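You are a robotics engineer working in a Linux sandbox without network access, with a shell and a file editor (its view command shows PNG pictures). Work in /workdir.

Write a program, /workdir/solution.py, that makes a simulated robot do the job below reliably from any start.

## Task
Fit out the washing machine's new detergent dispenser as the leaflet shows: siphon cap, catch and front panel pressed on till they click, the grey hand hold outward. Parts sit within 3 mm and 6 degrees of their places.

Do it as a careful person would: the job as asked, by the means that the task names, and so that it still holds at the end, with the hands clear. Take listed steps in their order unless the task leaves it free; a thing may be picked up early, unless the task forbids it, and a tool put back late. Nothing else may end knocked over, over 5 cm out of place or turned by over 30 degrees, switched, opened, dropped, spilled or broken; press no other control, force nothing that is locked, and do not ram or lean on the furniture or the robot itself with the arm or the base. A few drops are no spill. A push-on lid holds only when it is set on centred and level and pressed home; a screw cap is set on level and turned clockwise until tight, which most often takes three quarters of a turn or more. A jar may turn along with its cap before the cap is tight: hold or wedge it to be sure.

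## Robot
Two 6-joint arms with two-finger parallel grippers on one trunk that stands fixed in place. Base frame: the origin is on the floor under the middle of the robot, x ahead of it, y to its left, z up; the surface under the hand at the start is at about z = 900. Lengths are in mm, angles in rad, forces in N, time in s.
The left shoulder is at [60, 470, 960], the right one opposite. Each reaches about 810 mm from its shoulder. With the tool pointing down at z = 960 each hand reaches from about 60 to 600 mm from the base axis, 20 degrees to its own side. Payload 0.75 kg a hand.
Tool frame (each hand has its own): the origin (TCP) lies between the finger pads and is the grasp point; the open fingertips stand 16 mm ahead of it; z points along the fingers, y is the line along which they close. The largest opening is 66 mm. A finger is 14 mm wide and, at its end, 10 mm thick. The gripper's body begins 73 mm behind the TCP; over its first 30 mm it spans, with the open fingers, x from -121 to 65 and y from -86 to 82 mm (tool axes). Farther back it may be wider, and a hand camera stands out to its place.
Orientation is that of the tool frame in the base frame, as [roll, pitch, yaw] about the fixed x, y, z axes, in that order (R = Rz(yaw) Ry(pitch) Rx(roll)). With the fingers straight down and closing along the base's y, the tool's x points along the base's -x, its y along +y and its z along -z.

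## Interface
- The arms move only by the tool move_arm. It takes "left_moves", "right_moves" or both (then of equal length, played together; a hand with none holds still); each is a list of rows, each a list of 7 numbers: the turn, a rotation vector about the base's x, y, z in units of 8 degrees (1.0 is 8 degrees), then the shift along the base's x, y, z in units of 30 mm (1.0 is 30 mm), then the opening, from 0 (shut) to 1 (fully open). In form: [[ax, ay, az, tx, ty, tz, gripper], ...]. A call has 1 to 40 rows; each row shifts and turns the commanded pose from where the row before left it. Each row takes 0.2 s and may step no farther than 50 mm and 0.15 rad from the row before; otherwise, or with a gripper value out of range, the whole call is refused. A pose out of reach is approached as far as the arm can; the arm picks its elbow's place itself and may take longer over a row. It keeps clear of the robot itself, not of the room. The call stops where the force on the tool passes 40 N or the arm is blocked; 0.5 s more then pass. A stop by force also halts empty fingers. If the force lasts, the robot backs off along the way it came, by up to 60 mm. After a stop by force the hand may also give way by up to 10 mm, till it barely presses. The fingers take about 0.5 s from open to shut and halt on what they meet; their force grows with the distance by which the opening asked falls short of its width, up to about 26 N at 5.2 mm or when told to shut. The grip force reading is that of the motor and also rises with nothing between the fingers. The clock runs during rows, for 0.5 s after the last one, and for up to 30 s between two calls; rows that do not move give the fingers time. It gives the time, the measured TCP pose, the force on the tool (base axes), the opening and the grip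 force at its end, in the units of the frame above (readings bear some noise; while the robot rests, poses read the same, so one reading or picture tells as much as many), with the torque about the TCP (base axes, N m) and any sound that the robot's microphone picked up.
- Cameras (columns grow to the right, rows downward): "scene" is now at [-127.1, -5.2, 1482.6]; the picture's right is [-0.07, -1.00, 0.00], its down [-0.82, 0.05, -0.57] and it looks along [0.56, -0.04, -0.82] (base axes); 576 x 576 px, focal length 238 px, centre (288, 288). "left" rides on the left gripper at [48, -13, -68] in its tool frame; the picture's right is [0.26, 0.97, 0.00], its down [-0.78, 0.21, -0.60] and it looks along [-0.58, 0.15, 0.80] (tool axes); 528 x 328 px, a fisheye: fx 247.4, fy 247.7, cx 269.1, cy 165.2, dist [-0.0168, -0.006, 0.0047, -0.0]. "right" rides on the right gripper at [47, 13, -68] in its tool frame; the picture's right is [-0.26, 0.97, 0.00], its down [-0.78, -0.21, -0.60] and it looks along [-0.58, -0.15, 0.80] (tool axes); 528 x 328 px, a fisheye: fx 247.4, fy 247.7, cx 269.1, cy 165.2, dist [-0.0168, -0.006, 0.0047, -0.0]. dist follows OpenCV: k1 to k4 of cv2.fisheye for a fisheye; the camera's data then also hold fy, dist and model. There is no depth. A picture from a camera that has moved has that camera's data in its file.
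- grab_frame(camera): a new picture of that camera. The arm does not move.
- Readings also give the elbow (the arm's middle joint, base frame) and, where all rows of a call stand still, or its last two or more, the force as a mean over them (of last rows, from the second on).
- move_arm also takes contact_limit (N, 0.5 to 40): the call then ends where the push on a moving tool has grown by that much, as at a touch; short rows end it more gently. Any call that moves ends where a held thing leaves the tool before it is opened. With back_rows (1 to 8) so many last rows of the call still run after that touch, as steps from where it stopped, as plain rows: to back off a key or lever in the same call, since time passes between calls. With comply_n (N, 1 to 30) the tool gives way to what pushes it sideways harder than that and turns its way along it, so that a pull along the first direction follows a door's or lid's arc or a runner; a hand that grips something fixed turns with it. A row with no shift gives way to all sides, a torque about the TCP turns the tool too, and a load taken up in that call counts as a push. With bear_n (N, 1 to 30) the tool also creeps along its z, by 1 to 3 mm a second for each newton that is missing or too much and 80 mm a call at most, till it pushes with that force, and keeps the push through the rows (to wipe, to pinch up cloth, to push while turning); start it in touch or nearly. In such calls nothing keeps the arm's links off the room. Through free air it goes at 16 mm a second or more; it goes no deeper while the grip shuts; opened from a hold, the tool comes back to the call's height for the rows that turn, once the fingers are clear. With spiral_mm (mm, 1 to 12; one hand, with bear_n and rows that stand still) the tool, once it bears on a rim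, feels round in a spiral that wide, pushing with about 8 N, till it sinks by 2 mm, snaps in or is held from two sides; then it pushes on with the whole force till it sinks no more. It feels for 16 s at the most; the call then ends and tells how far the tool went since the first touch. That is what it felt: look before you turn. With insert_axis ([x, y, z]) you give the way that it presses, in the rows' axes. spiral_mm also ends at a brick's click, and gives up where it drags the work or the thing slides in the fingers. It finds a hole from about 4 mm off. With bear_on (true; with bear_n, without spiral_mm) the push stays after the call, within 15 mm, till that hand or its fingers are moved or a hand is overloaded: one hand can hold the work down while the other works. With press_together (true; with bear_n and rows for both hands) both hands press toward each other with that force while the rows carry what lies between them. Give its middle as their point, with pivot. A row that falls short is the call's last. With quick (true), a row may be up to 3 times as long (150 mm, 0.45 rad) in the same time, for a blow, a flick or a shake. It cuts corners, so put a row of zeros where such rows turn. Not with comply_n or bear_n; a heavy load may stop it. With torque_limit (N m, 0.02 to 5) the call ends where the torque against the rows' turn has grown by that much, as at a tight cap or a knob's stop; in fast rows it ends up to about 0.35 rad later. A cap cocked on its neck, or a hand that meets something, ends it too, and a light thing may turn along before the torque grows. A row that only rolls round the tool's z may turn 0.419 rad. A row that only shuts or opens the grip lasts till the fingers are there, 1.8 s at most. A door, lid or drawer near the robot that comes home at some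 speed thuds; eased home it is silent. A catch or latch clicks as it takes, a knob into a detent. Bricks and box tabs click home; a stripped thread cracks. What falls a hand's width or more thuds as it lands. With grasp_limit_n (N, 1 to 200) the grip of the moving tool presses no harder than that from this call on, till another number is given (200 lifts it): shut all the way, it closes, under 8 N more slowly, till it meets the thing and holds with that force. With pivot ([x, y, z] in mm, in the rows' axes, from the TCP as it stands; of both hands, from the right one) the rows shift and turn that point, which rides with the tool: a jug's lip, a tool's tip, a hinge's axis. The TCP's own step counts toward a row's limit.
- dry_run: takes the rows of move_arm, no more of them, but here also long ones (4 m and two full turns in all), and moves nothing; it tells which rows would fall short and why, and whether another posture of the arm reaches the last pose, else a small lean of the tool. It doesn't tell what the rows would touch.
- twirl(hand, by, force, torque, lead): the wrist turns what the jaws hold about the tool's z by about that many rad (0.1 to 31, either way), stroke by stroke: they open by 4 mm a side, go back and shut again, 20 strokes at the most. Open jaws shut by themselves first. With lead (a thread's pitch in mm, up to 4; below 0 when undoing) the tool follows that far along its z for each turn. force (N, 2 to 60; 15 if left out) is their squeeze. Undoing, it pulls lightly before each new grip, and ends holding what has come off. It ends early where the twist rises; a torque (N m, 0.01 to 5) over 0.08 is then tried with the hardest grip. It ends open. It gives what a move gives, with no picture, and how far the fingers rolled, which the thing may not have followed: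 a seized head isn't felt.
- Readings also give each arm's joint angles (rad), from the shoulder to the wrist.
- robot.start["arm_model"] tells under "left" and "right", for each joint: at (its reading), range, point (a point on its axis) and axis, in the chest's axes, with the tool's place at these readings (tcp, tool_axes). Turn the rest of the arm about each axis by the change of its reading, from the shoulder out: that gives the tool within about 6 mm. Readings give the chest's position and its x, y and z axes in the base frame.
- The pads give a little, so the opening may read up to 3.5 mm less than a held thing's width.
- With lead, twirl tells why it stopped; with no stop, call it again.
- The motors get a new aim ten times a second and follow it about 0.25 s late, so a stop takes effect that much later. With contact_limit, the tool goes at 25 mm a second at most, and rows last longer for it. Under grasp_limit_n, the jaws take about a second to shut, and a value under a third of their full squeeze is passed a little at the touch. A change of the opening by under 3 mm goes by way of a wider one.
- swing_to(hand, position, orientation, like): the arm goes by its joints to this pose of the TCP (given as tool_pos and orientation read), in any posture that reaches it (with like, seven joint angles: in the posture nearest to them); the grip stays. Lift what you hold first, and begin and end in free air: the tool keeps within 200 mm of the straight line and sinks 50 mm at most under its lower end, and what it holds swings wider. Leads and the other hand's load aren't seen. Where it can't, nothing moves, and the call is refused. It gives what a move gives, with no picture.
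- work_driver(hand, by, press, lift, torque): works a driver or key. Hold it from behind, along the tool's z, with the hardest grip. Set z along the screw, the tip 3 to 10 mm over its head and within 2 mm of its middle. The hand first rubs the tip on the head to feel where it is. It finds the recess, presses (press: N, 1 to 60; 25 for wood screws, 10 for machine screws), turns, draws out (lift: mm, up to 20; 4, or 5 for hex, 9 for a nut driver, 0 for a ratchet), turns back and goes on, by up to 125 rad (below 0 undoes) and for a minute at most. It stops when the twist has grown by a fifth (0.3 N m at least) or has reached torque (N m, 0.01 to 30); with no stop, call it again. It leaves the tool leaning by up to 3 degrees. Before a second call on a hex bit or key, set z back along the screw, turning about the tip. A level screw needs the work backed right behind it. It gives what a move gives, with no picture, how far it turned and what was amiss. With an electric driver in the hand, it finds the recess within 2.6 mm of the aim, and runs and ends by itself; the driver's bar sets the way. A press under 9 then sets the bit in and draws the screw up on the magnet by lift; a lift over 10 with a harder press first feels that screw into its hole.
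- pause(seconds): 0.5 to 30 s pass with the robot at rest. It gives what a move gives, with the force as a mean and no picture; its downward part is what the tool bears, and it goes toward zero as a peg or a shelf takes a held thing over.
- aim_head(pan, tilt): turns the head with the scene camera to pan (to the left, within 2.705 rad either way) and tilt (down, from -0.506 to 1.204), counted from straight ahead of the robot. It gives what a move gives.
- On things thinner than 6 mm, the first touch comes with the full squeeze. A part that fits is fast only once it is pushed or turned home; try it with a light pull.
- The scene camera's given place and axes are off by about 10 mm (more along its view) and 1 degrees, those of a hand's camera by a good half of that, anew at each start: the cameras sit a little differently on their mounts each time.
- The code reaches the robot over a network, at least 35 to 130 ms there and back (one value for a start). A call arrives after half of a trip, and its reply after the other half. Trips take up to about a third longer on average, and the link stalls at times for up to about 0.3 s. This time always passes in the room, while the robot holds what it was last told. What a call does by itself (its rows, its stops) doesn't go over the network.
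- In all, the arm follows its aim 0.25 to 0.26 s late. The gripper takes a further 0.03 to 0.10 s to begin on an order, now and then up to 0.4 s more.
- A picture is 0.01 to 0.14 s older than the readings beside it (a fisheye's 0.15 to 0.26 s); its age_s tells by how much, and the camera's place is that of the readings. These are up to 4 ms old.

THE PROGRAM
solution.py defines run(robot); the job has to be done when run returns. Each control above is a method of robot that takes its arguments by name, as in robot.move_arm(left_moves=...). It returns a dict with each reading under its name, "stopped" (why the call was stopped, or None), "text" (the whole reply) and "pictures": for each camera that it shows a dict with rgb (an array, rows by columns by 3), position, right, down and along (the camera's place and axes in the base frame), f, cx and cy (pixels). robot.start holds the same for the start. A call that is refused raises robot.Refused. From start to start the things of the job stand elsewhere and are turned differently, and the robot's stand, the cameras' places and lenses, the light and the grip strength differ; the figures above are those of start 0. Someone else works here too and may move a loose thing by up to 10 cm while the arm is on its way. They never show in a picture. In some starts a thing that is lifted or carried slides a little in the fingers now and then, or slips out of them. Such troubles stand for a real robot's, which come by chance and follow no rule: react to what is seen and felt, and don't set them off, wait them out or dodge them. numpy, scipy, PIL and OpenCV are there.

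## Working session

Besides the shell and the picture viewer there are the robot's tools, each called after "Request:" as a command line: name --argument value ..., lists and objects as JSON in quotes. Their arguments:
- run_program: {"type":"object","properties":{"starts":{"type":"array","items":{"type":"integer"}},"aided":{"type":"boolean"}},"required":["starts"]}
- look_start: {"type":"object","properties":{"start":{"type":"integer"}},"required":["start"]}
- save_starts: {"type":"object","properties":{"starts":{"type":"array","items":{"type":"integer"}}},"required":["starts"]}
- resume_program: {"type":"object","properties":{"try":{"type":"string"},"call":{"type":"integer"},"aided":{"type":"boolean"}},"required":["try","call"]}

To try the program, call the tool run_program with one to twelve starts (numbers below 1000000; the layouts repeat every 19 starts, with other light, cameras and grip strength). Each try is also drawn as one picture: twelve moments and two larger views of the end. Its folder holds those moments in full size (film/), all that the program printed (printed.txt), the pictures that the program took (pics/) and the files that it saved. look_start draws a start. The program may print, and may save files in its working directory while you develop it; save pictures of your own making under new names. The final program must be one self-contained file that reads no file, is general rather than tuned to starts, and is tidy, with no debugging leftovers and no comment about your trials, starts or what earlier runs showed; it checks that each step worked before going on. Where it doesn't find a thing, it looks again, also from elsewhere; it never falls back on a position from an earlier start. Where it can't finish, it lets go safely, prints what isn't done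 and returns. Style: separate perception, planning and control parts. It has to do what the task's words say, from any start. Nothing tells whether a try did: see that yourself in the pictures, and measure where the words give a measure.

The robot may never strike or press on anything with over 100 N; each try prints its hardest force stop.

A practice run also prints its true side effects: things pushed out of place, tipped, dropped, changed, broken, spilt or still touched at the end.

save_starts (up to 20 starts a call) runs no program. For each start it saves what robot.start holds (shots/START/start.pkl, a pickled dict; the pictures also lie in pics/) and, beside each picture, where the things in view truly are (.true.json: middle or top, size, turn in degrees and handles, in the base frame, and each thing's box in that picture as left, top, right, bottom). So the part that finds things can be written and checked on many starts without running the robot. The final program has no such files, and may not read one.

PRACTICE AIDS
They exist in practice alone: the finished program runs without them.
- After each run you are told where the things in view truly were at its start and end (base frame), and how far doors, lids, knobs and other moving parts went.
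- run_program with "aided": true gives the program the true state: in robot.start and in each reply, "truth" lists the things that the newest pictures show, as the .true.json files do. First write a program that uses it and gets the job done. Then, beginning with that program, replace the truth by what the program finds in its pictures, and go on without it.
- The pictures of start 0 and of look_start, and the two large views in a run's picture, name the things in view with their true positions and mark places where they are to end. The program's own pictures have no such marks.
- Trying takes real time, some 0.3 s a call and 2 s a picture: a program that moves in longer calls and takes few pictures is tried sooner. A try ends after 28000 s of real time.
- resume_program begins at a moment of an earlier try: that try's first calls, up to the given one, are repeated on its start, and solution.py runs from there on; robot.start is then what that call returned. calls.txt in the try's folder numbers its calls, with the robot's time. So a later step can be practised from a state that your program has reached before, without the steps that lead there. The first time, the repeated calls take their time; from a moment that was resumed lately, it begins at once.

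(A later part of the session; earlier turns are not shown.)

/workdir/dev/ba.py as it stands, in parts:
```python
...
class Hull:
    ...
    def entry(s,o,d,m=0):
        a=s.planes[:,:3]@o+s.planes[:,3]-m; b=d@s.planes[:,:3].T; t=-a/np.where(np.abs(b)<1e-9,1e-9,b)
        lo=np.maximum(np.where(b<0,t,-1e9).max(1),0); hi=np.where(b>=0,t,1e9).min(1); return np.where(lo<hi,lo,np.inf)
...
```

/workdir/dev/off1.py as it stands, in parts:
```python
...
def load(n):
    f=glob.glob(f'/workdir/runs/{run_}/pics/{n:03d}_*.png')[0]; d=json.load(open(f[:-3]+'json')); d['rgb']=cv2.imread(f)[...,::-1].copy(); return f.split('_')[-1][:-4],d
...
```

```bash
cd /workdir && cat src/g_motion.py | sed -n 75,148p; python3 dev/entry.py; cat > dev/entry2.py <<'E'
import pickle,numpy as np
np.set_printoptions(suppress=True,precision=1,linewidth=200)
D=pickle.load(open('/tmp/entry.pkl','rb'))
for d in D:
    if d['kind']=='flap' and len(d['tries'])>=4:
        print(d['run'],d['lean'],round(np.degrees(d['toolyaw'])))
        for t in d['tries'][:26]: print('   ',np.array(t[:6]),int(t[6]),np.array(t[7:]))
E
python3 dev/entry2.py | tail -120
```

```text
    return np.linspace(start, end, 2 + int(joint_distance(start, end) / 0.04))


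def stops_near(hand, joints):
    """Joint angles worth passing through on the way from or to these."""
    tool = tool_at(hand, joints)
    stops = [joints_for(hand, shifted(tool, rise * Z)) for rise in (35, 80)]
    stops += [joints + lift * np.array([0, -1, 0.4, 0, 0.3, 0]) for lift in (0.15, 0.4)]
    stops += [drawn_in(hand, joints, radius) for radius in (110, 220, 330)]
    swings = np.array([0, -0.3, 0.3])[:, None, None] * np.eye(6)[0]
    return (stops + swings).reshape(-1, 6)


def find_way(obstacles, start, goal):
    """Corners of a short way in joint space from start to goal that keeps as well clear of
    everything as it can, or None if each way would touch something."""
    hand, ends = obstacles.hand, np.array([start, goal])
    at_ends = obstacles.clearance(ends)
    least = min(LEAST_MARGIN, at_ends.min() - 3)
    stops = np.vstack([stops_near(hand, end) for end in ends])
    stops = np.vstack([ends, stops[(room_in(stops) > -0.05) & (obstacles.clearance(stops) > least)]])
    costs = 0.1 + joint_distance(stops[:, None], stops)
    checked = set()
    while True:
        before = dijkstra(costs, indices=0, return_predecessors=True)[1]
        if before[1] < 0:
            return None
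        way = [1]
        while way[0]:
            way.insert(0, before[way[0]])
        legs = set(zip(way, way[1:])) - checked
        if not legs:
            return stops[way]
        checked |= legs
        for leg in legs:
            line = joint_line(*stops[list(leg)])
            room = obstacles.clearance(line)
            wanted = np.minimum((at_ends + 60 * joint_distance(line[:, None], ends)).min(1), WAY_MARGIN)
            tight = 0.005 * (np.maximum(wanted - room, 0) ** 2).sum()
            costs[leg] += tight if room.min() > least else np.inf


def viewpoints(world, hand, target, distances, rises):
    """Tool poses in reach from which a hand's camera has the target in view."""
    bearing, rise, distance, lean, aside = (a.ravel() for a in np.meshgrid(
        np.arange(-180, 180, 15) * DEG, np.array(rises) * DEG, distances,
        np.array([-20, 0, 20, 40, 60]) * DEG, np.array([-25, 0, 25]) * DEG))
    sight = (about(Z, bearing) @ about(Y, rise))[..., 0]
    rotation = about(Z, bearing + aside) @ about(Y, -lean) @ DOWN
    eyes = target - sight * distance[:, None]
    tools = pose(eyes - rotation @ world.mount[hand][:3, 3], rotation)
    seen = apply(inverse(tools @ world.mount[hand]), target)
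    off_middle = length(seen[:, :2] / seen[:, 2:] / (0.7, 0.4))
    room = room_in(joints_for(hand, tools))
    keep = (room > 0.1) & (seen[:, 2] > 0) & (off_middle < 1)
    return tools[keep], (0.3 * off_middle ** 2 + 0.03 / room)[keep]


def find_view(world, obstacles, points, distances, rises, margin):
    """The way to a clear pose from which a hand sees these points best, or None."""
    hand = obstacles.hand
    start = joints_for(hand, world.tool(hand))
    tools, costs = viewpoints(world, hand, points.mean(0), distances, rises)
    joints = joints_for(hand, tools)
    eyes = apply(tools, world.mount[hand][:3, 3])
    costs += 0.1 * length(joints - start)
    clear = np.flatnonzero(obstacles.clearance(joints) > margin)
    best = clear[np.argsort(costs[clear])][:60]
    for index in best:
        costs[index] += 4 * world.hidden(hand, eyes[index], points, None, tools[index]).mean()
    ways = (find_way(obstacles, start, joints[index]) for index in best[np.argsort(costs[best])][:6])
    return next((way for way in ways if way is not None), None)


flap 24 [1, 1, 1, 1, 1, 2, 2, 2, 2, 2, 2, 2, 3, 3, 3, 4, 4, 5, 6, 8, 8, 12, 15, 24]
   disp nll 52.2 mean [ 0.18 -0.52] bias sd [0.75 0.73] window [0.7  1.05] noise 0.66
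   tool nll 52.4 mean [-0.6   0.14] bias sd [0.47 0.77] window [1.47 0.44] noise 0.43
siphon cap 22 [1, 1, 1, 1, 1, 1, 1, 1, 1, 1, 1, 1, 2, 2, 2, 3, 5, 6, 7, 8, 13, 16]
   disp nll 36.6 mean [-0.16 -0.06] bias sd [0.89 0.69] window [1.29 0.83] noise 0.23
   tool nll 35.2 mean [-0.06  0.45] bias sd [0.68 0.7 ] window [0.93 1.05] noise 0.21
cover 22 [1, 1, 1, 1, 1, 1, 1, 1, 1, 1, 1, 1, 1, 1, 1, 1, 1, 2, 2, 3, 4, 8]
   disp nll 22.4 mean [ 0.01 -0.09] bias sd [0.53 1.08] window [2.33 1.53] noise 0.4
   tool nll 22.3 mean [-0.26 -0.16] bias sd [0.59 1.05] window [2.22 1.53] noise 0.4
catch 22 [1, 1, 1, 1, 2, 2, 2, 2, 3, 4, 4, 5, 5, 5, 5, 7, 7, 7, 8, 8, 9, 11]
   disp nll 47.9 mean [0.4  0.22] bias sd [0.57 0.77] window [0.57 1.05] noise 0.4
   tool nll 42.4 mean [-0.93  0.17] bias sd [0.31 0.77] window [0.85 1.06] noise 0.5
front panel 22 [1, 1, 1, 1, 1, 1, 1, 1, 1, 1, 1, 1, 2, 2, 3, 3, 5, 5, 8, 14, 15, 24]
   disp nll 43.2 mean [ 0.07 -0.1 ] bias sd [1.05 0.79] window [1.08 0.91] noise 0.32
   tool nll 38.4 mean [-0.69 -0.99] bias sd [1.22 1.25] window [1.67 1.74] noise 0.3
020_start44 24 -176
    [ 0.3  0.1 45.5 -0.3 -0.3  0.2] 0 [ 1.2 -0.3 39.8 -0.3  0.1  0.2]
    [ 0.8  0.5 46.  -0.3 -0.4 -0.1] 0 [ 2.3 -0.7 37.1  0.2 -0.  -0.1]
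    [-0.4 -0.  45.6 -0.3 -0.5 -0. ] 0 [-0.5 -0.2 41.  -0.3  0.   0.1]
    [ 1.7 -0.6 45.1 -0.3 -0.6  0.2] 0 [ 2.  -0.9 39.1 -0.1 -0.3  0.1]
    [ 0.1  0.3 44.7 -0.1 -0.7 -0. ] 0 [ 1.5  0.  39.3  0.1 -0.4  0.1]
    [ 0.2 -0.7 46.7 -0.4 -0.6 -0.2] 0 [ 1.2 -1.5 40.4 -0.3 -0.3 -0.1]
    [ 1.8  1.4 46.5 -0.4 -0.3  0. ] 0 [ 3.2  1.  41.4 -0.4  0.1  0.4]
    [-0.8  0.1 47.6 -0.5 -0.6  0.1] 0 [-1.   0.1 40.8 -0.4 -0.1 -0.1]
    [ 0.1 -2.  45.3 -0.4 -0.5  0.1] 0 [-0.4 -1.5 40.6 -0.3 -0.2  0.2]
    [ 0.1  1.4 44.6 -0.2 -0.5  0. ] 0 [ 0.2  0.9 41.3 -0.2 -0.1  0.1]
    [-0.7 -0.7 47.9 -0.4 -0.8 -0.1] 0 [-1.5 -0.4 40.9 -0.  -0.1 -0.1]
    [ 2.  -0.1 46.6 -0.5 -0.5 -0. ] 1 [ 1.8  0.1 34.   0.2  0.5 -0.1]
020_start45 36 -182
    [ 1.   0.4 48.1 -0.7 -0.8 -0.3] 0 [-0.4 -0.1 40.4 -0.3 -0.1 -0.4]
    [ 1.6  0.7 48.  -0.4 -0.9 -0. ] 0 [-0.7 -0.8 39.1 -0.1  0.3 -0.4]
    [-0.5 -0.5 47.7 -0.2 -0.6 -0.1] 0 [-1.2 -1.2 39.1  0.   0.3 -0.2]
    [ 0.6 -0.5 48.2 -0.3 -0.8 -0.1] 0 [ 0.8 -0.7 40.8 -0.3 -0.1 -0.1]
    [ 1.2  1.5 45.1 -0.4 -0.7 -0.1] 0 [ 0.1  0.6 41.2 -0.4 -0.2 -0.1]
    [ 0.6 -0.4 46.7 -0.4 -0.8 -0.1] 0 [-1.2 -1.2 38.8 -0.3  0.1 -0.3]
    [ 2.8  0.4 46.7 -0.3 -0.7 -0.1] 0 [ 1.6 -1.1 40.7 -0.5  0.1 -0.2]
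    [-0.   0.8 47.9 -0.6 -0.6  0. ] 0 [-0.3  1.2 41.  -0.5 -0.1  0.1]
    [ 1.5 -0.9 45.4 -0.5 -0.5 -0.2] 0 [ 1.4 -2.  40.3 -0.5 -0.1 -0.2]
    [ 0.3  1.9 46.3 -0.3 -0.6 -0.1] 0 [ 0.2  2.1 41.   0.1 -0.2 -0.1]
    [-0.5 -0.3 47.8 -0.6 -0.9 -0.2] 0 [-1.5 -0.8 38.9 -0.2 -0.  -0.4]
    [ 2.4  0.3 45.6 -0.1 -0.7  0.1] 0 [ 0.7 -1.5 40.9  0.   0.   0.1]
    [-0.8  1.3 47.9 -0.2 -0.7  0.1] 0 [-0.6  1.2 40.4  0.1  0.1  0.3]
    [ 0.7 -1.3 48.2 -0.3 -1.  -0.1] 0 [ 0.5 -0.7 40.5  0.1 -0.2 -0.1]
    [ 2.4  1.8 45.8 -0.4 -0.5  0. ] 0 [ 1.7  1.1 40.9 -0.3 -0.1  0.1]
    [-1.   0.7 47.6 -0.3 -0.9 -0.1] 0 [-2.6 -0.2 40.3 -0.  -0.2 -0.4]
    [ 0.9 -2.1 45.  -0.2 -0.2  0.1] 0 [ 1.4 -1.7 40.8 -0.3  0.3  0.4]
    [-0.2  2.2 48.  -0.3 -0.7  0. ] 0 [-0.2  1.7 41.1 -0.2 -0.  -0.1]
    [-1.6 -1.6 46.  -0.2 -0.6 -0. ] 0 [-2.  -2.  38.9 -0.   0.1 -0.2]
    [ 2.4 -0.  46.2 -0.2 -0.6  0.2] 0 [ 2.3 -1.3 40.6 -0.2  0.1  0.1]
    [-0.8  2.2 46.8 -0.2 -0.6  0. ] 0 [-2.9  1.8 40.9  0.1  0.2  0. ]
    [ 0.1 -2.6 47.2 -0.3 -0.5  0.3] 0 [ 0.2 -3.6 41.8 -0.2 -0.1  0.2]
    [ 1.1  2.4 46.2 -0.1 -0.6 -0.2] 0 [ 0.9  2.3 40.8 -0.1 -0.2 -0.2]
    [-1.7 -0.1 45.1 -0.1 -0.8 -0.1] 0 [-2.6 -1.2 36.6  0.2 -0.  -0.3]
020_start45 36 -182
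    [ 1.   0.1 44.1 -0.5 -0.5 -0.3] 0 [-0.6 -0.9 39.6 -0.5  0.2 -0.5]
    [ 1.3  1.1 47.  -0.4 -0.5 -0. ] 0 [ 1.6  0.3 41.2 -0.3 -0.3 -0. ]
    [-0.2 -0.1 47.2 -0.3 -0.7  0.1] 0 [-1.4 -0.5 36.2  0.1  0.3 -0.1]
    [ 0.1 -0.1 46.  -0.3 -0.6 -0.2] 1 [-1.7 -0.6 34.8  0.1  0.5 -0.3]
020_start53 24 -2
    [ 0.5  0.7 47.5 -0.6 -0.5 -0.2] 0 [-0.2  0.  40.9 -0.3 -0.3 -0.2]
    [ 0.3 -0.3 47.3 -1.1 -0.5 -0.1] 0 [-0.2 -1.2 36.6 -0.3 -0.2 -0.2]
    [-0.2 -0.4 44.9 -1.  -0.3 -0.2] 0 [-0.8 -0.9 40.5 -0.8 -0.1 -0.2]
    [ 0.6 -0.7 46.9 -0.6 -0.4 -0.1] 1 [-0.1 -1.8 34.4  0.3 -0.2 -0.1]
031_start55 12 1
    [-0.1 -0.1 46.6 -0.6 -0.4  0.3] 0 [-0.1 -0.6 37.6 -0.2  0.4  0.3]
    [ 0.6  0.6 46.5 -0.4 -0.5  0.3] 0 [ 1.6  0.1 39.7 -0.1 -0.1  0.1]
    [-0.  -0.4 45.3 -0.7 -0.6 -0.2] 0 [-0.8 -0.9 38.4 -0.3  0.  -0.3]
    [ 1.1 -1.2 46.  -0.5 -0.5  0.3] 0 [ 0.9 -1.  39.1  0.1 -0.1  0.2]
    [ 0.7  0.6 46.  -0.2 -0.5 -0.2] 0 [ 0.   1.1 40.6  0.1  0.  -0. ]
    [-1.3 -0.8 46.7 -0.2 -0.5 -0.1] 0 [-0.6 -1.3 40.6  0.1 -0.2 -0.1]
    [ 0.8  0.1 46.2 -0.2 -0.4 -0.3] 0 [ 0.9 -0.5 38.8  0.3  0.2 -0.3]
    [-0.3  0.  45.4 -0.5 -0.6 -0. ] 1 [-0.3 -1.1 33.3  0.   0.3 -0. ]
031_start60 12 1
    [ 1.2 -0.1 47.9 -0.   0.8  0.1] 0 [-0.3 -0.7 40.2  0.   0.3  0.2]
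    [-0.9  0.1 46.6  0.4  0.8 -0.1] 0 [-1.2  0.2 40.4  0.3  0.1  0. ]
    [ 1.1  0.8 48.8  0.3  1.   0. ] 0 [-0.8  0.8 40.6  0.3  0.2  0. ]
    [ 0.1  0.7 45.8  0.   0.8 -0. ] 0 [-1.   0.1 40.3  0.3  0.3  0.1]
    [ 1.  -1.2 46.3 -0.1  0.8  0.2] 0 [-0.2 -1.8 39.9 -0.2  0.2  0.3]
    [ 1.3  1.1 46.  -0.4  0.8  0.3] 0 [ 0.2  1.6 40.2 -0.3  0.4  0.3]
    [-0.6  0.3 47.2 -0.2  1.  -0.2] 0 [-1.8  0.1 40.7 -0.2  0.4 -0.2]
    [ 2.4 -0.1 46.7  0.2  0.8  0.3] 0 [ 1.3 -0.9 40.9  0.3  0.4  0.4]
    [ 0.2  1.6 45.1 -0.5  0.6  0. ] 0 [-1.   1.1 40.3 -0.4  0.1  0.1]
    [-0.5 -0.6 47.9  0.1  1.   0. ] 0 [-0.4 -1.5 39.6  0.2  0.3  0.1]
    [ 2.2  1.2 46.7  0.1  0.8  0.3] 0 [ 1.   0.6 40.8  0.2  0.2  0.4]
    [-2.1  0.  46.5  0.4  0.6  0. ] 0 [-2.4 -0.1 39.8  0.6 -0.1  0.2]
    [ 2.  -1.2 48.4 -0.1  0.8  0.1] 0 [ 1.3 -1.2 40.9 -0.2 -0.2  0. ]
    [ 0.8  2.3 47.9  0.2  1.   0.1] 0 [ 1.2  1.1 40.7 -0.1  0.   0. ]
    [-0.2 -1.5 47.8 -0.   0.8 -0.1] 1 [-0.3 -2.7 33.9 -0.5 -0.9 -0.1]
032_start63 24 -176
    [ 1.  -0.2 48.  -0.4 -0.9  0.2] 0 [ 1.6 -0.3 40.7 -0.2 -0.3  0.3]
    [ 0.2  0.1 45.3 -0.4 -0.5  0.2] 0 [ 0.8 -0.9 40.8 -0.7 -0.2  0.3]
    [-0.3 -0.7 45.  -0.3 -0.7 -0. ] 0 [-0.  -1.1 41.  -0.3 -0.5  0. ]
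    [ 1.2 -1.7 47.2 -0.7 -0.7  0.2] 0 [ 1.8 -2.5 41.  -0.6 -0.4  0.3]
    [ 0.1  1.3 45.9 -0.4 -0.7  0.2] 1 [-0.9  1.4 33.3  0.   0.2 -0. ]
035_start65 12 3
    [-0.9 -0.1 47.5  0.8  0.5  0. ] 0 [-1.1  0.5 40.2  0.2  0.1  0. ]
    [-0.5  0.  45.8  0.7  0.5  0.1] 0 [-0.3 -0.2 40.3  0.2 -0.   0.1]
    [ 0.3  0.7 47.6  1.1  0.6  0.2] 0 [ 0.2  0.2 39.8  0.3 -0.   0.3]
    [-0.5  0.8 46.4  0.9  0.5  0.1] 0 [-0.7  1.3 40.   0.3 -0.1  0.3]
    [ 0.3 -0.8 48.2  0.6  0.5 -0.1] 0 [ 0.6 -0.6 40.3  0.1 -0.   0. ]
    [ 0.9  1.7 46.2  0.5  0.4 -0.1] 0 [ 1.   1.4 40.2 -0.   0.  -0.1]
    [-0.8  0.1 47.4  0.6  0.6 -0.2] 0 [-0.1  0.4 40.3 -0.  -0.  -0.1]
    [ 0.4 -1.  45.1  0.7  0.6 -0.2] 1 [ 1.  -2.5 30.2 -1.1 -0.7 -0.1]
039_start79 12 2
    [ 0.1 -0.5 48.2  0.2  0.8  0.2] 0 [ 0.3 -0.9 40.5  0.2 -0.   0.2]
    [ 0.4 -0.6 44.8  0.3  0.4 -0. ] 0 [ 0.6 -0.6 40.9  0.2 -0.2  0. ]
    [ 0.4  0.  48.2  0.2  0.8  0.2] 0 [ 0.5  0.  40.8  0.2  0.1  0.3]
    [-1.1  0.8 47.6  0.3  0.9 -0.3] 0 [-1.4  1.3 40.5  0.3  0.3 -0.2]
    [ 0.2 -0.9 46.9  0.3  0.7  0.2] 0 [-0.  -1.1 41.   0.1  0.2  0.3]
    [ 0.8  1.1 47.1  0.3  0.8 -0.2] 0 [-0.1  1.4 40.3  0.4  0.  -0.1]
```

```bash
cd /workdir && ls runs | tail -8; grep -n "" runs/039_start79/log.txt | sed -n '/MOVE flap/,$p' | grep -v "slid?" | cut -c1-150 | sed -n 1,90p; sed -n 1,74p src/g_motion.py | head -80
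```

```text
036_start80
036_start81
036_start82
036_start83
036_start84
037_start77
037_start81
039_start79
45:[70 t=130] MOVE flap right fits [33. -40.3] -180 lean 12
46:[74 t=146] see r flap ok q=0.84 s=1 n=91 d=206 err [2.7 1.4 -0.1 0.5]
47:[76 t=147] see r flap ok q=0.77 s=1 n=105 d=175 err [2.9 1.2 -0.1 0.6]
48:[84 t=154] see r flap ok q=0.70 s=4 n=103 d=140 err [3. 1.4 -0. 0.6]
49:[85 t=156] closed 8.8 32.4
51:[87 t=158] see r flap ok q=0.74 s=11 n=84 d=139 err [3.3 0.1 0.4 1.6] step [1. 1.8 0.8 -0.4 -0.1 -1.1]
53:[89 t=162] see r flap ok q=0.72 s=8 n=84 d=139 err [1.3 -0.4 5. 1.7] rel [1.2 -0.1 5. 1.4] step [1.2 1.9 0.8 -0.8 0.1 -0.5]
54:[89 t=162] see r dispe ok q=0.90 s=2 n=431 d=216 err [1.7 0.6 0.1 0.6]
56:[92 t=165] see r flap ok q=0.77 s=1 n=83 d=142 err [1.8 1.2 -0.3 0.7] rel [0.1 0.6 -0.4 0.1] step [1. 0.3 3.7 0.4 0.2 -0.4]
57:[92 t=165] see r dispe ok q=0.85 s=1 n=440 d=200 err [1.8 1. 0.1 0.6]
59:[97 t=169] see r flap ok q=0.77 s=0 n=83 d=143 err [1.6 0.9 0.1 0.7] rel [-0.2 -0.1 -0.1 0.1]
60:[97 t=169] see r dispe ok q=0.91 s=0 n=403 d=196 err [1.7 1.1 0.1 0.6]
62:[105 t=177] see r flap ok q=0.74 s=0 n=83 d=142 err [1.3 0.9 0.4 0.6] rel [-0.4 -0.2 0.2 0. ]
63:[105 t=177] see r dispe ok q=0.90 s=0 n=401 d=195 err [1.7 1.1 0.1 0.6]
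65:[110 t=181] see r flap ok q=0.74 s=0 n=83 d=143 err [2.2 1.1 -0.6 0.6] rel [0.5 0. -0.7 0. ]
66:[110 t=181] see r dispe ok q=0.90 s=0 n=402 d=196 err [1.7 1.1 0.1 0.6]
68:[113 t=184] see r flap ok q=0.75 s=0 n=83 d=142 err [1.6 1.4 -0.4 0.6] rel [-0.1 0.3 -0.6 0.1]
69:[113 t=184] see r dispe ok q=0.90 s=0 n=405 d=197 err [1.7 1.1 0.1 0.6]
70:[115 t=186] aligned [0.1 -0.5 48.2 0.2 0.8 0.2] F [1.8 0.7 -4.8] 8.8
71:[116 t=188] JAM flap [0.3 -0.9 40.5 0.2 -0. 0.2] F [-7.5 -14. 2. ] 8.8
73:[118 t=190] see r flap ok q=0.76 s=0 n=83 d=143 err [1.7 1.2 -0.4 0.8] rel [-0.1 0.1 -0.6 0.2]
74:[118 t=190] see r dispe ok q=0.85 s=0 n=437 d=194 err [1.8 1.2 0.1 0.6]
76:[123 t=194] see r flap ok q=0.75 s=0 n=83 d=143 err [1.3 0.7 -0.1 0.5] rel [-0.5 -0.5 -0.2 -0. ]
77:[123 t=194] see r dispe ok q=0.91 s=0 n=400 d=194 err [1.7 1.2 0.1 0.6]
79:[126 t=197] see r flap ok q=0.77 s=0 n=83 d=143 err [1.8 1.6 -0.5 1.4] rel [0.1 0.4 -0.7 0.8]
80:[126 t=197] see r dispe ok q=0.91 s=0 n=409 d=197 err [1.7 1.2 0.1 0.6]
82:[128 t=198] see r flap ok q=0.74 s=0 n=83 d=143 err [1.8 1.5 -0.6 1.3] rel [0.1 0.2 -0.8 0.7]
83:[128 t=198] see r dispe ok q=0.91 s=0 n=407 d=197 err [1.8 1.2 0.1 0.6]
85:[130 t=200] see r flap ok q=0.74 s=0 n=83 d=143 err [2.4 1.4 -0.5 1.3] rel [0.7 0.1 -0.7 0.8]
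86:[130 t=200] see r dispe ok q=0.90 s=0 n=411 d=198 err [1.8 1.3 0.1 0.6]
87:[136 t=206] aligned [0.4 -0.6 44.8 0.3 0.4 -0. ] F [-5.7 -12.9 -6.4] 8.8
88:[137 t=208] JAM flap [0.6 -0.6 40.9 0.2 -0.2 0. ] F [-10.2 -16.9 -1.2] 8.8
90:[139 t=210] see r flap ok q=0.77 s=0 n=83 d=142 err [2.4 0.7 -0.1 0.6] rel [0.7 -0.6 -0.2 0. ]
91:[139 t=210] see r dispe ok q=0.91 s=0 n=399 d=194 err [1.9 1.3 0.1 0.6]
93:[143 t=213] see r flap ok q=0.79 s=0 n=83 d=143 err [2.2 1.4 -0.1 0.5] rel [0.3 0.1 -0.2 -0.1]
94:[143 t=213] see r dispe ok q=0.91 s=0 n=398 d=196 err [1.9 1.3 0.1 0.6]
96:[150 t=220] see r flap ok q=0.78 s=0 n=83 d=142 err [2.2 1.4 -0.2 1.5] rel [0.3 0.2 -0.4 0.9]
97:[150 t=220] see r dispe ok q=0.91 s=0 n=402 d=197 err [1.8 1.2 0.1 0.6]
99:[155 t=224] see r flap ok q=0.79 s=0 n=83 d=142 err [2.4 1.8 0.1 0.6] rel [0.6 0.5 -0.1 -0. ]
100:[155 t=224] see r dispe ok q=0.91 s=0 n=400 d=196 err [1.9 1.3 0.1 0.6]
102:[160 t=229] see r flap ok q=0.78 s=0 n=83 d=142 err [2.1 0.9 -0.4 0.8] rel [0.2 -0.4 -0.6 0.2]
103:[160 t=229] see r dispe ok q=0.91 s=0 n=403 d=197 err [1.9 1.3 0.2 0.6]
104:[161 t=230] aligned [0.4 0. 48.2 0.2 0.8 0.2] F [-5.8 -9.9 -2.3] 8.8
105:[162 t=231] JAM flap [0.5 0. 40.8 0.2 0.1 0.3] F [3.7 7.4 14.5] 8.8
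107:[164 t=233] see r flap ok q=0.77 s=0 n=83 d=143 err [2.5 1.2 -0.2 1. ] rel [0.6 -0.1 -0.3 0.4]
108:[164 t=233] see r dispe ok q=0.90 s=3 n=397 d=192 err [1.7 1.1 0.2 0.6]
110:[168 t=237] see r flap ok q=0.74 s=0 n=83 d=143 err [1.5 0.9 -1.3 1.5] rel [-0.2 -0.1 -1.5 0.9]
111:[168 t=237] see r dispe ok q=0.90 s=2 n=405 d=197 err [1.8 1.2 0.2 0.6]
113:[173 t=241] see r flap ok q=0.74 s=0 n=83 d=143 err [1.6 0.8 -0.5 0.6] rel [-0.1 -0.3 -0.6 0. ]
114:[173 t=241] see r dispe ok q=0.90 s=0 n=402 d=194 err [1.8 1.2 0.2 0.6]
116:[179 t=246] see r flap ok q=0.74 s=1 n=83 d=143 err [1.2 1.2 -0.1 1.5] rel [-0.6 0.1 -0.2 0.9]
117:[179 t=246] see r dispe ok q=0.90 s=0 n=408 d=196 err [1.7 1.2 0.2 0.6]
119:[181 t=248] see r flap ok q=0.74 s=0 n=83 d=143 err [2.5 0.8 -0.1 1.4] rel [0.7 -0.4 -0.3 0.8]
120:[181 t=248] see r dispe ok q=0.84 s=0 n=443 d=196 err [1.8 1.2 0.2 0.6]
121:[185 t=252] aligned [-1.1 0.8 47.6 0.3 0.9 -0.3] F [1.9 1.4 3.1] 8.8
122:[186 t=253] JAM flap [-1.4 1.3 40.5 0.3 0.3 -0.2] F [1.5 3.6 11.6] 8.8
124:[188 t=255] see r flap ok q=0.77 s=1 n=79 d=143 err [0.9 1.5 -0.1 1.6] rel [-0.9 0.3 -0.3 1. ]
125:[188 t=255] see r dispe ok q=0.89 s=0 n=403 d=191 err [1.7 1.3 0.2 0.6]
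127:[191 t=258] see r flap ok q=0.77 s=0 n=83 d=143 err [2.4 1.2 -0.2 1.1] rel [0.7 -0.1 -0.3 0.5]
128:[191 t=258] see r dispe ok q=0.86 s=1 n=431 d=195 err [1.8 1.2 0.2 0.6]
130:[195 t=261] see r flap ok q=0.76 s=1 n=83 d=143 err [1.5 1.4 -0.8 1.1] rel [-0.3 0.2 -0.9 0.5]
131:[195 t=261] see r dispe ok q=0.91 s=0 n=408 d=196 err [1.8 1.3 0.2 0.6]
133:[198 t=264] see r flap ok q=0.74 s=0 n=83 d=143 err [1.9 0.6 -0.1 1.6] rel [0. -0.7 -0.2 1. ]
134:[198 t=264] see r dispe ok q=0.85 s=0 n=438 d=197 err [1.8 1.3 0.2 0.6]
136:[201 t=266] see r flap ok q=0.77 s=0 n=83 d=142 err [2.4 1.4 -0.1 1.3] rel [0.6 0.1 -0.3 0.7]
137:[201 t=266] see r dispe ok q=0.86 s=0 n=438 d=197 err [1.8 1.4 0.2 0.6]
138:[204 t=270] aligned [0.2 -0.9 46.9 0.3 0.7 0.2] F [-5.5 -12.1 -5.2] 8.8
139:[205 t=271] JAM flap [-0. -1.1 41. 0.1 0.2 0.3] F [0.1 1. 12.1] 8.8
141:[207 t=273] see r flap ok q=0.75 s=1 n=83 d=143 err [1.4 1.5 0. 1.1] rel [-0.4 0.1 -0.2 0.4]
142:[207 t=273] see r dispe ok q=0.90 s=0 n=405 d=193 err [1.8 1.4 0.2 0.6]
144:[211 t=277] see r flap ok q=0.76 s=1 n=83 d=143 err [2.1 1.9 -0.5 1.6] rel [0.3 0.5 -0.6 0.9]
145:[211 t=277] see r dispe ok q=0.90 s=2 n=401 d=194 err [2. 1.2 0.2 0.6]
147:[214 t=280] see r flap ok q=0.74 s=1 n=83 d=143 err [0.9 1.1 -0.4 1.4] rel [-1.1 -0.1 -0.5 0.8]
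148:[214 t=280] see r dispe ok q=0.90 s=1 n=403 d=197 err [1.9 1.3 0.2 0.6]
150:[216 t=281] see r flap ok q=0.74 s=0 n=83 d=143 err [2. 1.1 -0.3 1.3] rel [0.1 -0.2 -0.5 0.7]
151:[216 t=281] see r dispe ok q=0.91 s=0 n=403 d=197 err [1.9 1.3 0.2 0.6]
153:[225 t=290] see r flap ok q=0.76 s=1 n=83 d=143 err [1.3 1.4 -0.8 1.3] rel [-0.5 0.1 -0.9 0.7]
154:[225 t=290] see r dispe ok q=0.91 s=0 n=401 d=197 err [1.8 1.3 0.2 0.6]
155:[227 t=292] aligned [0.8 1.1 47.1 0.3 0.8 -0.2] F [7.2 10.5 2. ] 8.8
156:[228 t=294] JAM flap [-0.1 1.4 40.3 0.4 0. -0.1] F [-3.4 -5.9 5.4] 8.8
158:[230 t=296] see r flap ok q=0.74 s=0 n=83 d=143 err [1.8 1.1 -0.3 0.7] rel [-0. -0.2 -0.5 0.1]
159:[230 t=296] see r dispe ok q=0.85 s=0 n=433 d=192 err [2.1 1.4 0.2 0.6]
# =============================================================================
# Planning: free room, ways and viewpoints
# =============================================================================
ARM_MARGIN = 25.0
WAY_MARGIN, LEAST_MARGIN = 22.0, 4.0  # wanted and needed on a way


def gaps_to(kind, place, balls):
    """How far each ball stays from a thing at a place."""
    points, radii = apply(inverse(place), balls[..., :3]), balls[..., 3]
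    distance = length(points - np.clip(points, *kind.shape.bounds))
    near = distance - radii < 20
    distance[near] = kind.shape.distance(points[near])
    return distance - radii


class Obstacles:
    """All that a hand must keep clear of, as it stands now."""

    def __init__(self, world, counter, hand, without=(), other_arm=True):
        self.counter, self.hand = counter, hand
        self.held = [kind for kind, thing in world.things.items() if thing.parent == hand]
        self.things = {kind: world.place(kind) for kind in world.things
                       if kind not in (*self.held, *without)}
        self.tool_balls = np.vstack([hand_balls(world.opening[hand])] + [
            carried(world.local(kind), kind.shape.balls) for kind in self.held])
        other = OTHER[hand]
        self.arm = np.zeros((0, 4))
        if other_arm:
            self.keep_from(other, world.tool(other), world.opening[other])

    def keep_from(self, hand, tool, opening):
        self.arm = np.vstack([self.arm, arm_balls(hand, joints_for(hand, tool), hand_balls(opening))])

    def gaps(self, balls):
        """For each obstacle, how far sets of balls stay from it."""
        middles, radii = balls[..., :3], balls[..., 3]
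        over = np.maximum(middles[..., 2] - COUNTER, self.counter.edge - 30 - middles[..., 0])
        gaps = {"counter": over - radii,
                "clutter": self.counter.distance(middles) - radii - self.counter.margin}
        gaps.update({kind: gaps_to(kind, place, balls) for kind, place in self.things.items()})
        if len(self.arm):
            apart = length(middles[..., None, :] - self.arm[:, :3]) - self.arm[:, 3]
            gaps["arm"] = apart.min(-1) - radii - ARM_MARGIN
        return {obstacle: gap.min(-1) for obstacle, gap in gaps.items()}

    def clearance(self, joints):
        """How far the arm and its load stay from everything, for each set of joint angles."""
        return np.min(list(self.gaps(arm_balls(self.hand, joints, self.tool_balls)).values()), 0)


def drawn_in(hand, joints, radius=110.0, height=1120.0):
    """The arm drawn back near its shoulder, with the same swing and roll and the tool down."""
    tool = pose(SHOULDER[hand] * (1, 1, 0) + about(Z, joints[0]) @ (radius, 0, height),
                about(Z, joints[0]) @ DOWN)
    return np.r_[joints_for(hand, tool)[:5], joints[5]]


def parked(hand, joints):
    return drawn_in(hand, np.r_[-0.35 if hand == "right" else 0, 0, 0, 0, 0, joints[5]])


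def overhead(hand, tool, rise):
    """Joint angles with the tool so much higher, and nearer to the shoulder if it must be."""
    inward = unit((SHOULDER[hand] - tool[:3, 3]) * (1, 1, 0))
    joints = joints_for(hand, shifted(tool, rise * Z + np.arange(0, 120, 10)[:, None] * inward))
    return joints[np.argmax(joints[:, 2] > min(0.9, joints_for(hand, tool)[2]) - 0.05)]


def joint_distance(start, end):
    return length((end - start) * (1, 1, 1, 0.4, 0.4, 0.2))


def joint_line(start, end):
```

```bash
cd /workdir && grep -n "" runs/039_start79/log.txt | sed -n '/MOVE flap/,$p' | grep -E "aligned|JAM|IN |DOUBT|down|push|SEATED|pivot|see r flap" | awk '/see r flap/{last=$0; next} {if(last!=""){sub(/.*rel/,"   rel",last); print last; last=""}; print}' | cut -c1-110 | sed -n 19,100p; cat dev/build.py; cat dev/core.py | head -40; ls dev
```

```text
import glob,sys
src=''.join(open(f).read() for f in sorted(glob.glob('/workdir/src/*.py')))
if len(sys.argv)==1: out=''.join(l for l in src.splitlines(True) if not l.rstrip().endswith('#DEV')).rstrip()+'\n'
else:
    out=src.replace('def run(robot)','def job(robot)')+'\nimport sys,glob\n'+open('/workdir/dev/tools.py').read()+'\n'+open('/workdir/dev/harness.py').read()
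    if sys.argv[1]!='dev': out+=open(sys.argv[1]).read()
open('/workdir/solution.py','w').write(out); compile(out,'s','exec'); print(len(out.split('\n')),'lines')
import glob,pickle,json,time,sys,os
exec(compile(''.join(open(f).read() for f in sorted(glob.glob('/workdir/src/*.py'))),'/workdir/dev/_all.py','exec'))
open('/workdir/dev/_all.py','w').write(''.join(open(f).read() for f in sorted(glob.glob('/workdir/src/*.py'))))
exec(open('/workdir/dev/tools.py').read())
_all.py
ba.py
ba2.py
bench.sh
build.py
c1.py
calls.py
core.py
counters
crop.py
d1.py
d2.py
d3.py
d4.py
dfit.pkl
disp_ba2.pkl
disp_views.pkl
entry.py
entry2.py
f1.py
f2.py
f3.py
fing.py
fp.py
g1.py
g10.py
g11.py
g12.py
g13.py
g14.py
g2.py
g3.py
g4.py
g5.py
g6.py
g7.py
g8.py
g9.py
geo0.py
harness.py
held1.py
held2.py
held3.py
jam.py
jam2.py
job1.py
job1r.py
job2r.py
job3.py
job4.py
job5.py
job6.py
job7.py
job8.py
job9.py
k1.py
k2.py
m1.py
m2.py
m3.py
m4.py
m5.py
m6.py
maps.py
mkc.py
mkc2.py
off1.py
p1.py
p2.py
p3.py
par.sh
parts.py
pics.py
poses.pkl
rel.py
replay.py
runs1.txt
s1.py
scenes
scn.py
sheet.py
slides.py
st.py
summ.py
sv.py
t1.py
t2.py
tab.py
tools.py
v1.py
vis0.py
xlib.py
xparts.py
z1.py
```

```bash
cd /workdir && grep -n "rel" dev/harness.py dev/tools.py | head; sed -n 1,200p dev/harness.py | cut -c1-220 | head -90
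```

```text
dev/harness.py:55:        if e is not None and kind is not DISPENSER and self.things[kind].parent is not None and tr_of(REC.fresh,DISPENSER) and length((self.place(kind)-self.place(DISPENSER))[:2,3])<150: e=f'{e} rel {e-tr_err(self,REC.fresh,DISPENSER)}'
dev/tools.py:3:TN={DISPENSER:'white detergent',PANEL:'front panel',COVER:'softener cover',CATCH:'release catch',FLAP:'liquid flap',CAP:'siphon cap',STAND:'flap stand'}

# ---- dev harness
import pickle,time,traceback,json
np.set_printoptions(suppress=True,precision=1,linewidth=190)
LIMIT=10**6
class Enough(BaseException): pass
class Recorder:
    def __init__(s,robot):
        s.robot=robot; s.Refused=robot.Refused; s.start=robot.start; s.log=[('start',{},s.slim(robot.start))]; s.truth={t['name']:t for t in robot.start.get('truth',[])}; s.last=robot.start; s.n=0; s.fresh=[]
    def slim(s,r):
        r=dict(r)
        if 'pictures' in r: r['pictures']={c:{**p,'rgb':cv2.imencode('.png',p['rgb'],[cv2.IMWRITE_PNG_COMPRESSION,1])[1]} for c,p in r['pictures'].items()}
        return r
    def note(s,name,r):
        if name=='grab_frame': s.fresh=r.get('truth',[]); s.moved(); s.truth.update({t['name']:t for t in s.fresh})
        else:
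            s.last=r; extra=[l for l in r['text'].split('\n') if not l.startswith(('time_s','left_','right_','chest','head pan','stops so far','left joints allow','right joints allow'))]
            if extra or r['stopped']: say('!!',extra)
    def moved(s):
        for t in s.fresh:
            o=s.truth.get(t['name'])
            if o and 'centre' in t and not (WORLD and any(TN[k] in t['name'] and (th.parent is not None or k in TOUCHED) for k,th in WORLD[0].things.items())):
                d=np.array(t['centre'])-o['centre']; dy=wrapped((t.get('yaw',0)-o.get('yaw',0))*DEG)/DEG
                if length(d)>5 or abs(dy)>8 and 'siphon' not in t['name']: say('!! TRUTH',t['name'],'moved',d,round(dy),'to',np.array(t['centre']))
        for k in list(TOUCHED):
            if tr_of(s.fresh,k): TOUCHED.discard(k)
    def __getattr__(s,name):
        def call(**k):
            if s.n>=LIMIT: raise Enough()
            r=getattr(s.robot,name)(**k); s.log.append((name,k,s.slim(r))); s.n+=1; s.note(name,r)
            return r
        return call
WORLD=[]; TOUCHED=set(); REC=None; OUT=None; EVENTS=[]; PICS=None
def say(*a):
    text=' '.join(' '.join(str(x).split()) for x in a).replace('[ ','[')
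    if DEPTH[0]==0 and not text.startswith('!!'): EVENTS.append((REC.n,'say',[text],{}))
    print(f"[{REC.n} t={REC.last['time_s']:.0f}]",text,file=OUT,flush=True)
DEPTH=[0]
def _enc(a):
    if isinstance(a,Kind): return ('K',a.name)
    if isinstance(a,Picture): return ('P',a.name,a.n)
    if isinstance(a,dict) and ('rgb' in a or 'time_s' in a): return ('R',)
    if isinstance(a,dict): return ('D',[(_enc(k),v) for k,v in a.items()])
    return ('V',a)
def _hook():
    track0=World.track
    def track(self,picture,kind,*a,**k):
        m0=World._match; got=[]; A0=self.things[kind].anchor
        def m(self,*a,**k): r=m0(self,*a,**k); got.append(r); return r
        World._match=m
        try: ok=track0(self,picture,kind,*a,**k)
        finally: World._match=m0
        g,pr,sl,ma=got[-1] if got else (inverse(self.camera(picture.name))@self.tool(self.things[kind].parent)@A0,0,0,self.last)
        e=tr_err(self,REC.fresh,kind) if REC.fresh else None
        if e is not None and kind is not DISPENSER and self.things[kind].parent is not None and tr_of(REC.fresh,DISPENSER) and length((self.place(kind)-self.place(DISPENSER))[:2,3])<150: e=f'{e} rel {e-tr_err(self,REC.fr
        say(f'see {picture.name[0]} {kind.name[:5]} {"ok" if ok else "NO"} q={ma.quality:.2f} s={ma.surprise:.0f} n={ma.count} d={length(ma.place[:3,3]):.0f}',*([] if e is None else ['err',e]),*(['step',step_between(g,ma
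        if PICS is not None: PICS(self,picture,kind,ma)
        return ok
    World.track=track
    def wrap(name):
        f=getattr(World,name)
        def g(self,*a,**k):
            if DEPTH[0]==0: EVENTS.append((REC.n,name,[_enc(x) for x in a],k))
            DEPTH[0]+=1
            try: r=f(self,*a,**k)
            finally: DEPTH[0]-=1
            if name=='develop': r.n=REC.n
            if name=='__init__': WORLD.append(self)
            if name=='detach': TOUCHED.add(a[0])
            return r
        setattr(World,name,g)
    for name in ('__init__','feel','develop','track','locate','find','put','attach','detach','loosen','adjust_scene','seat','forget','has_pivoted'):
        if hasattr(World,name): wrap(name)
def run(robot):
    global REC,OUT
    OUT=open('log.txt','w'); REC=Recorder(robot); _hook(); t=time.process_time()
    try: job(REC)
    except Enough: pass
    except Exception: print(''.join(traceback.format_exc().split('\n')[-8:])[-500:]); traceback.print_exc(file=OUT)
    print('cpu',round(time.process_time()-t))
    pickle.dump(REC.log,open('log.pkl','wb')); pickle.dump(EVENTS,open('events.pkl','wb'))
```

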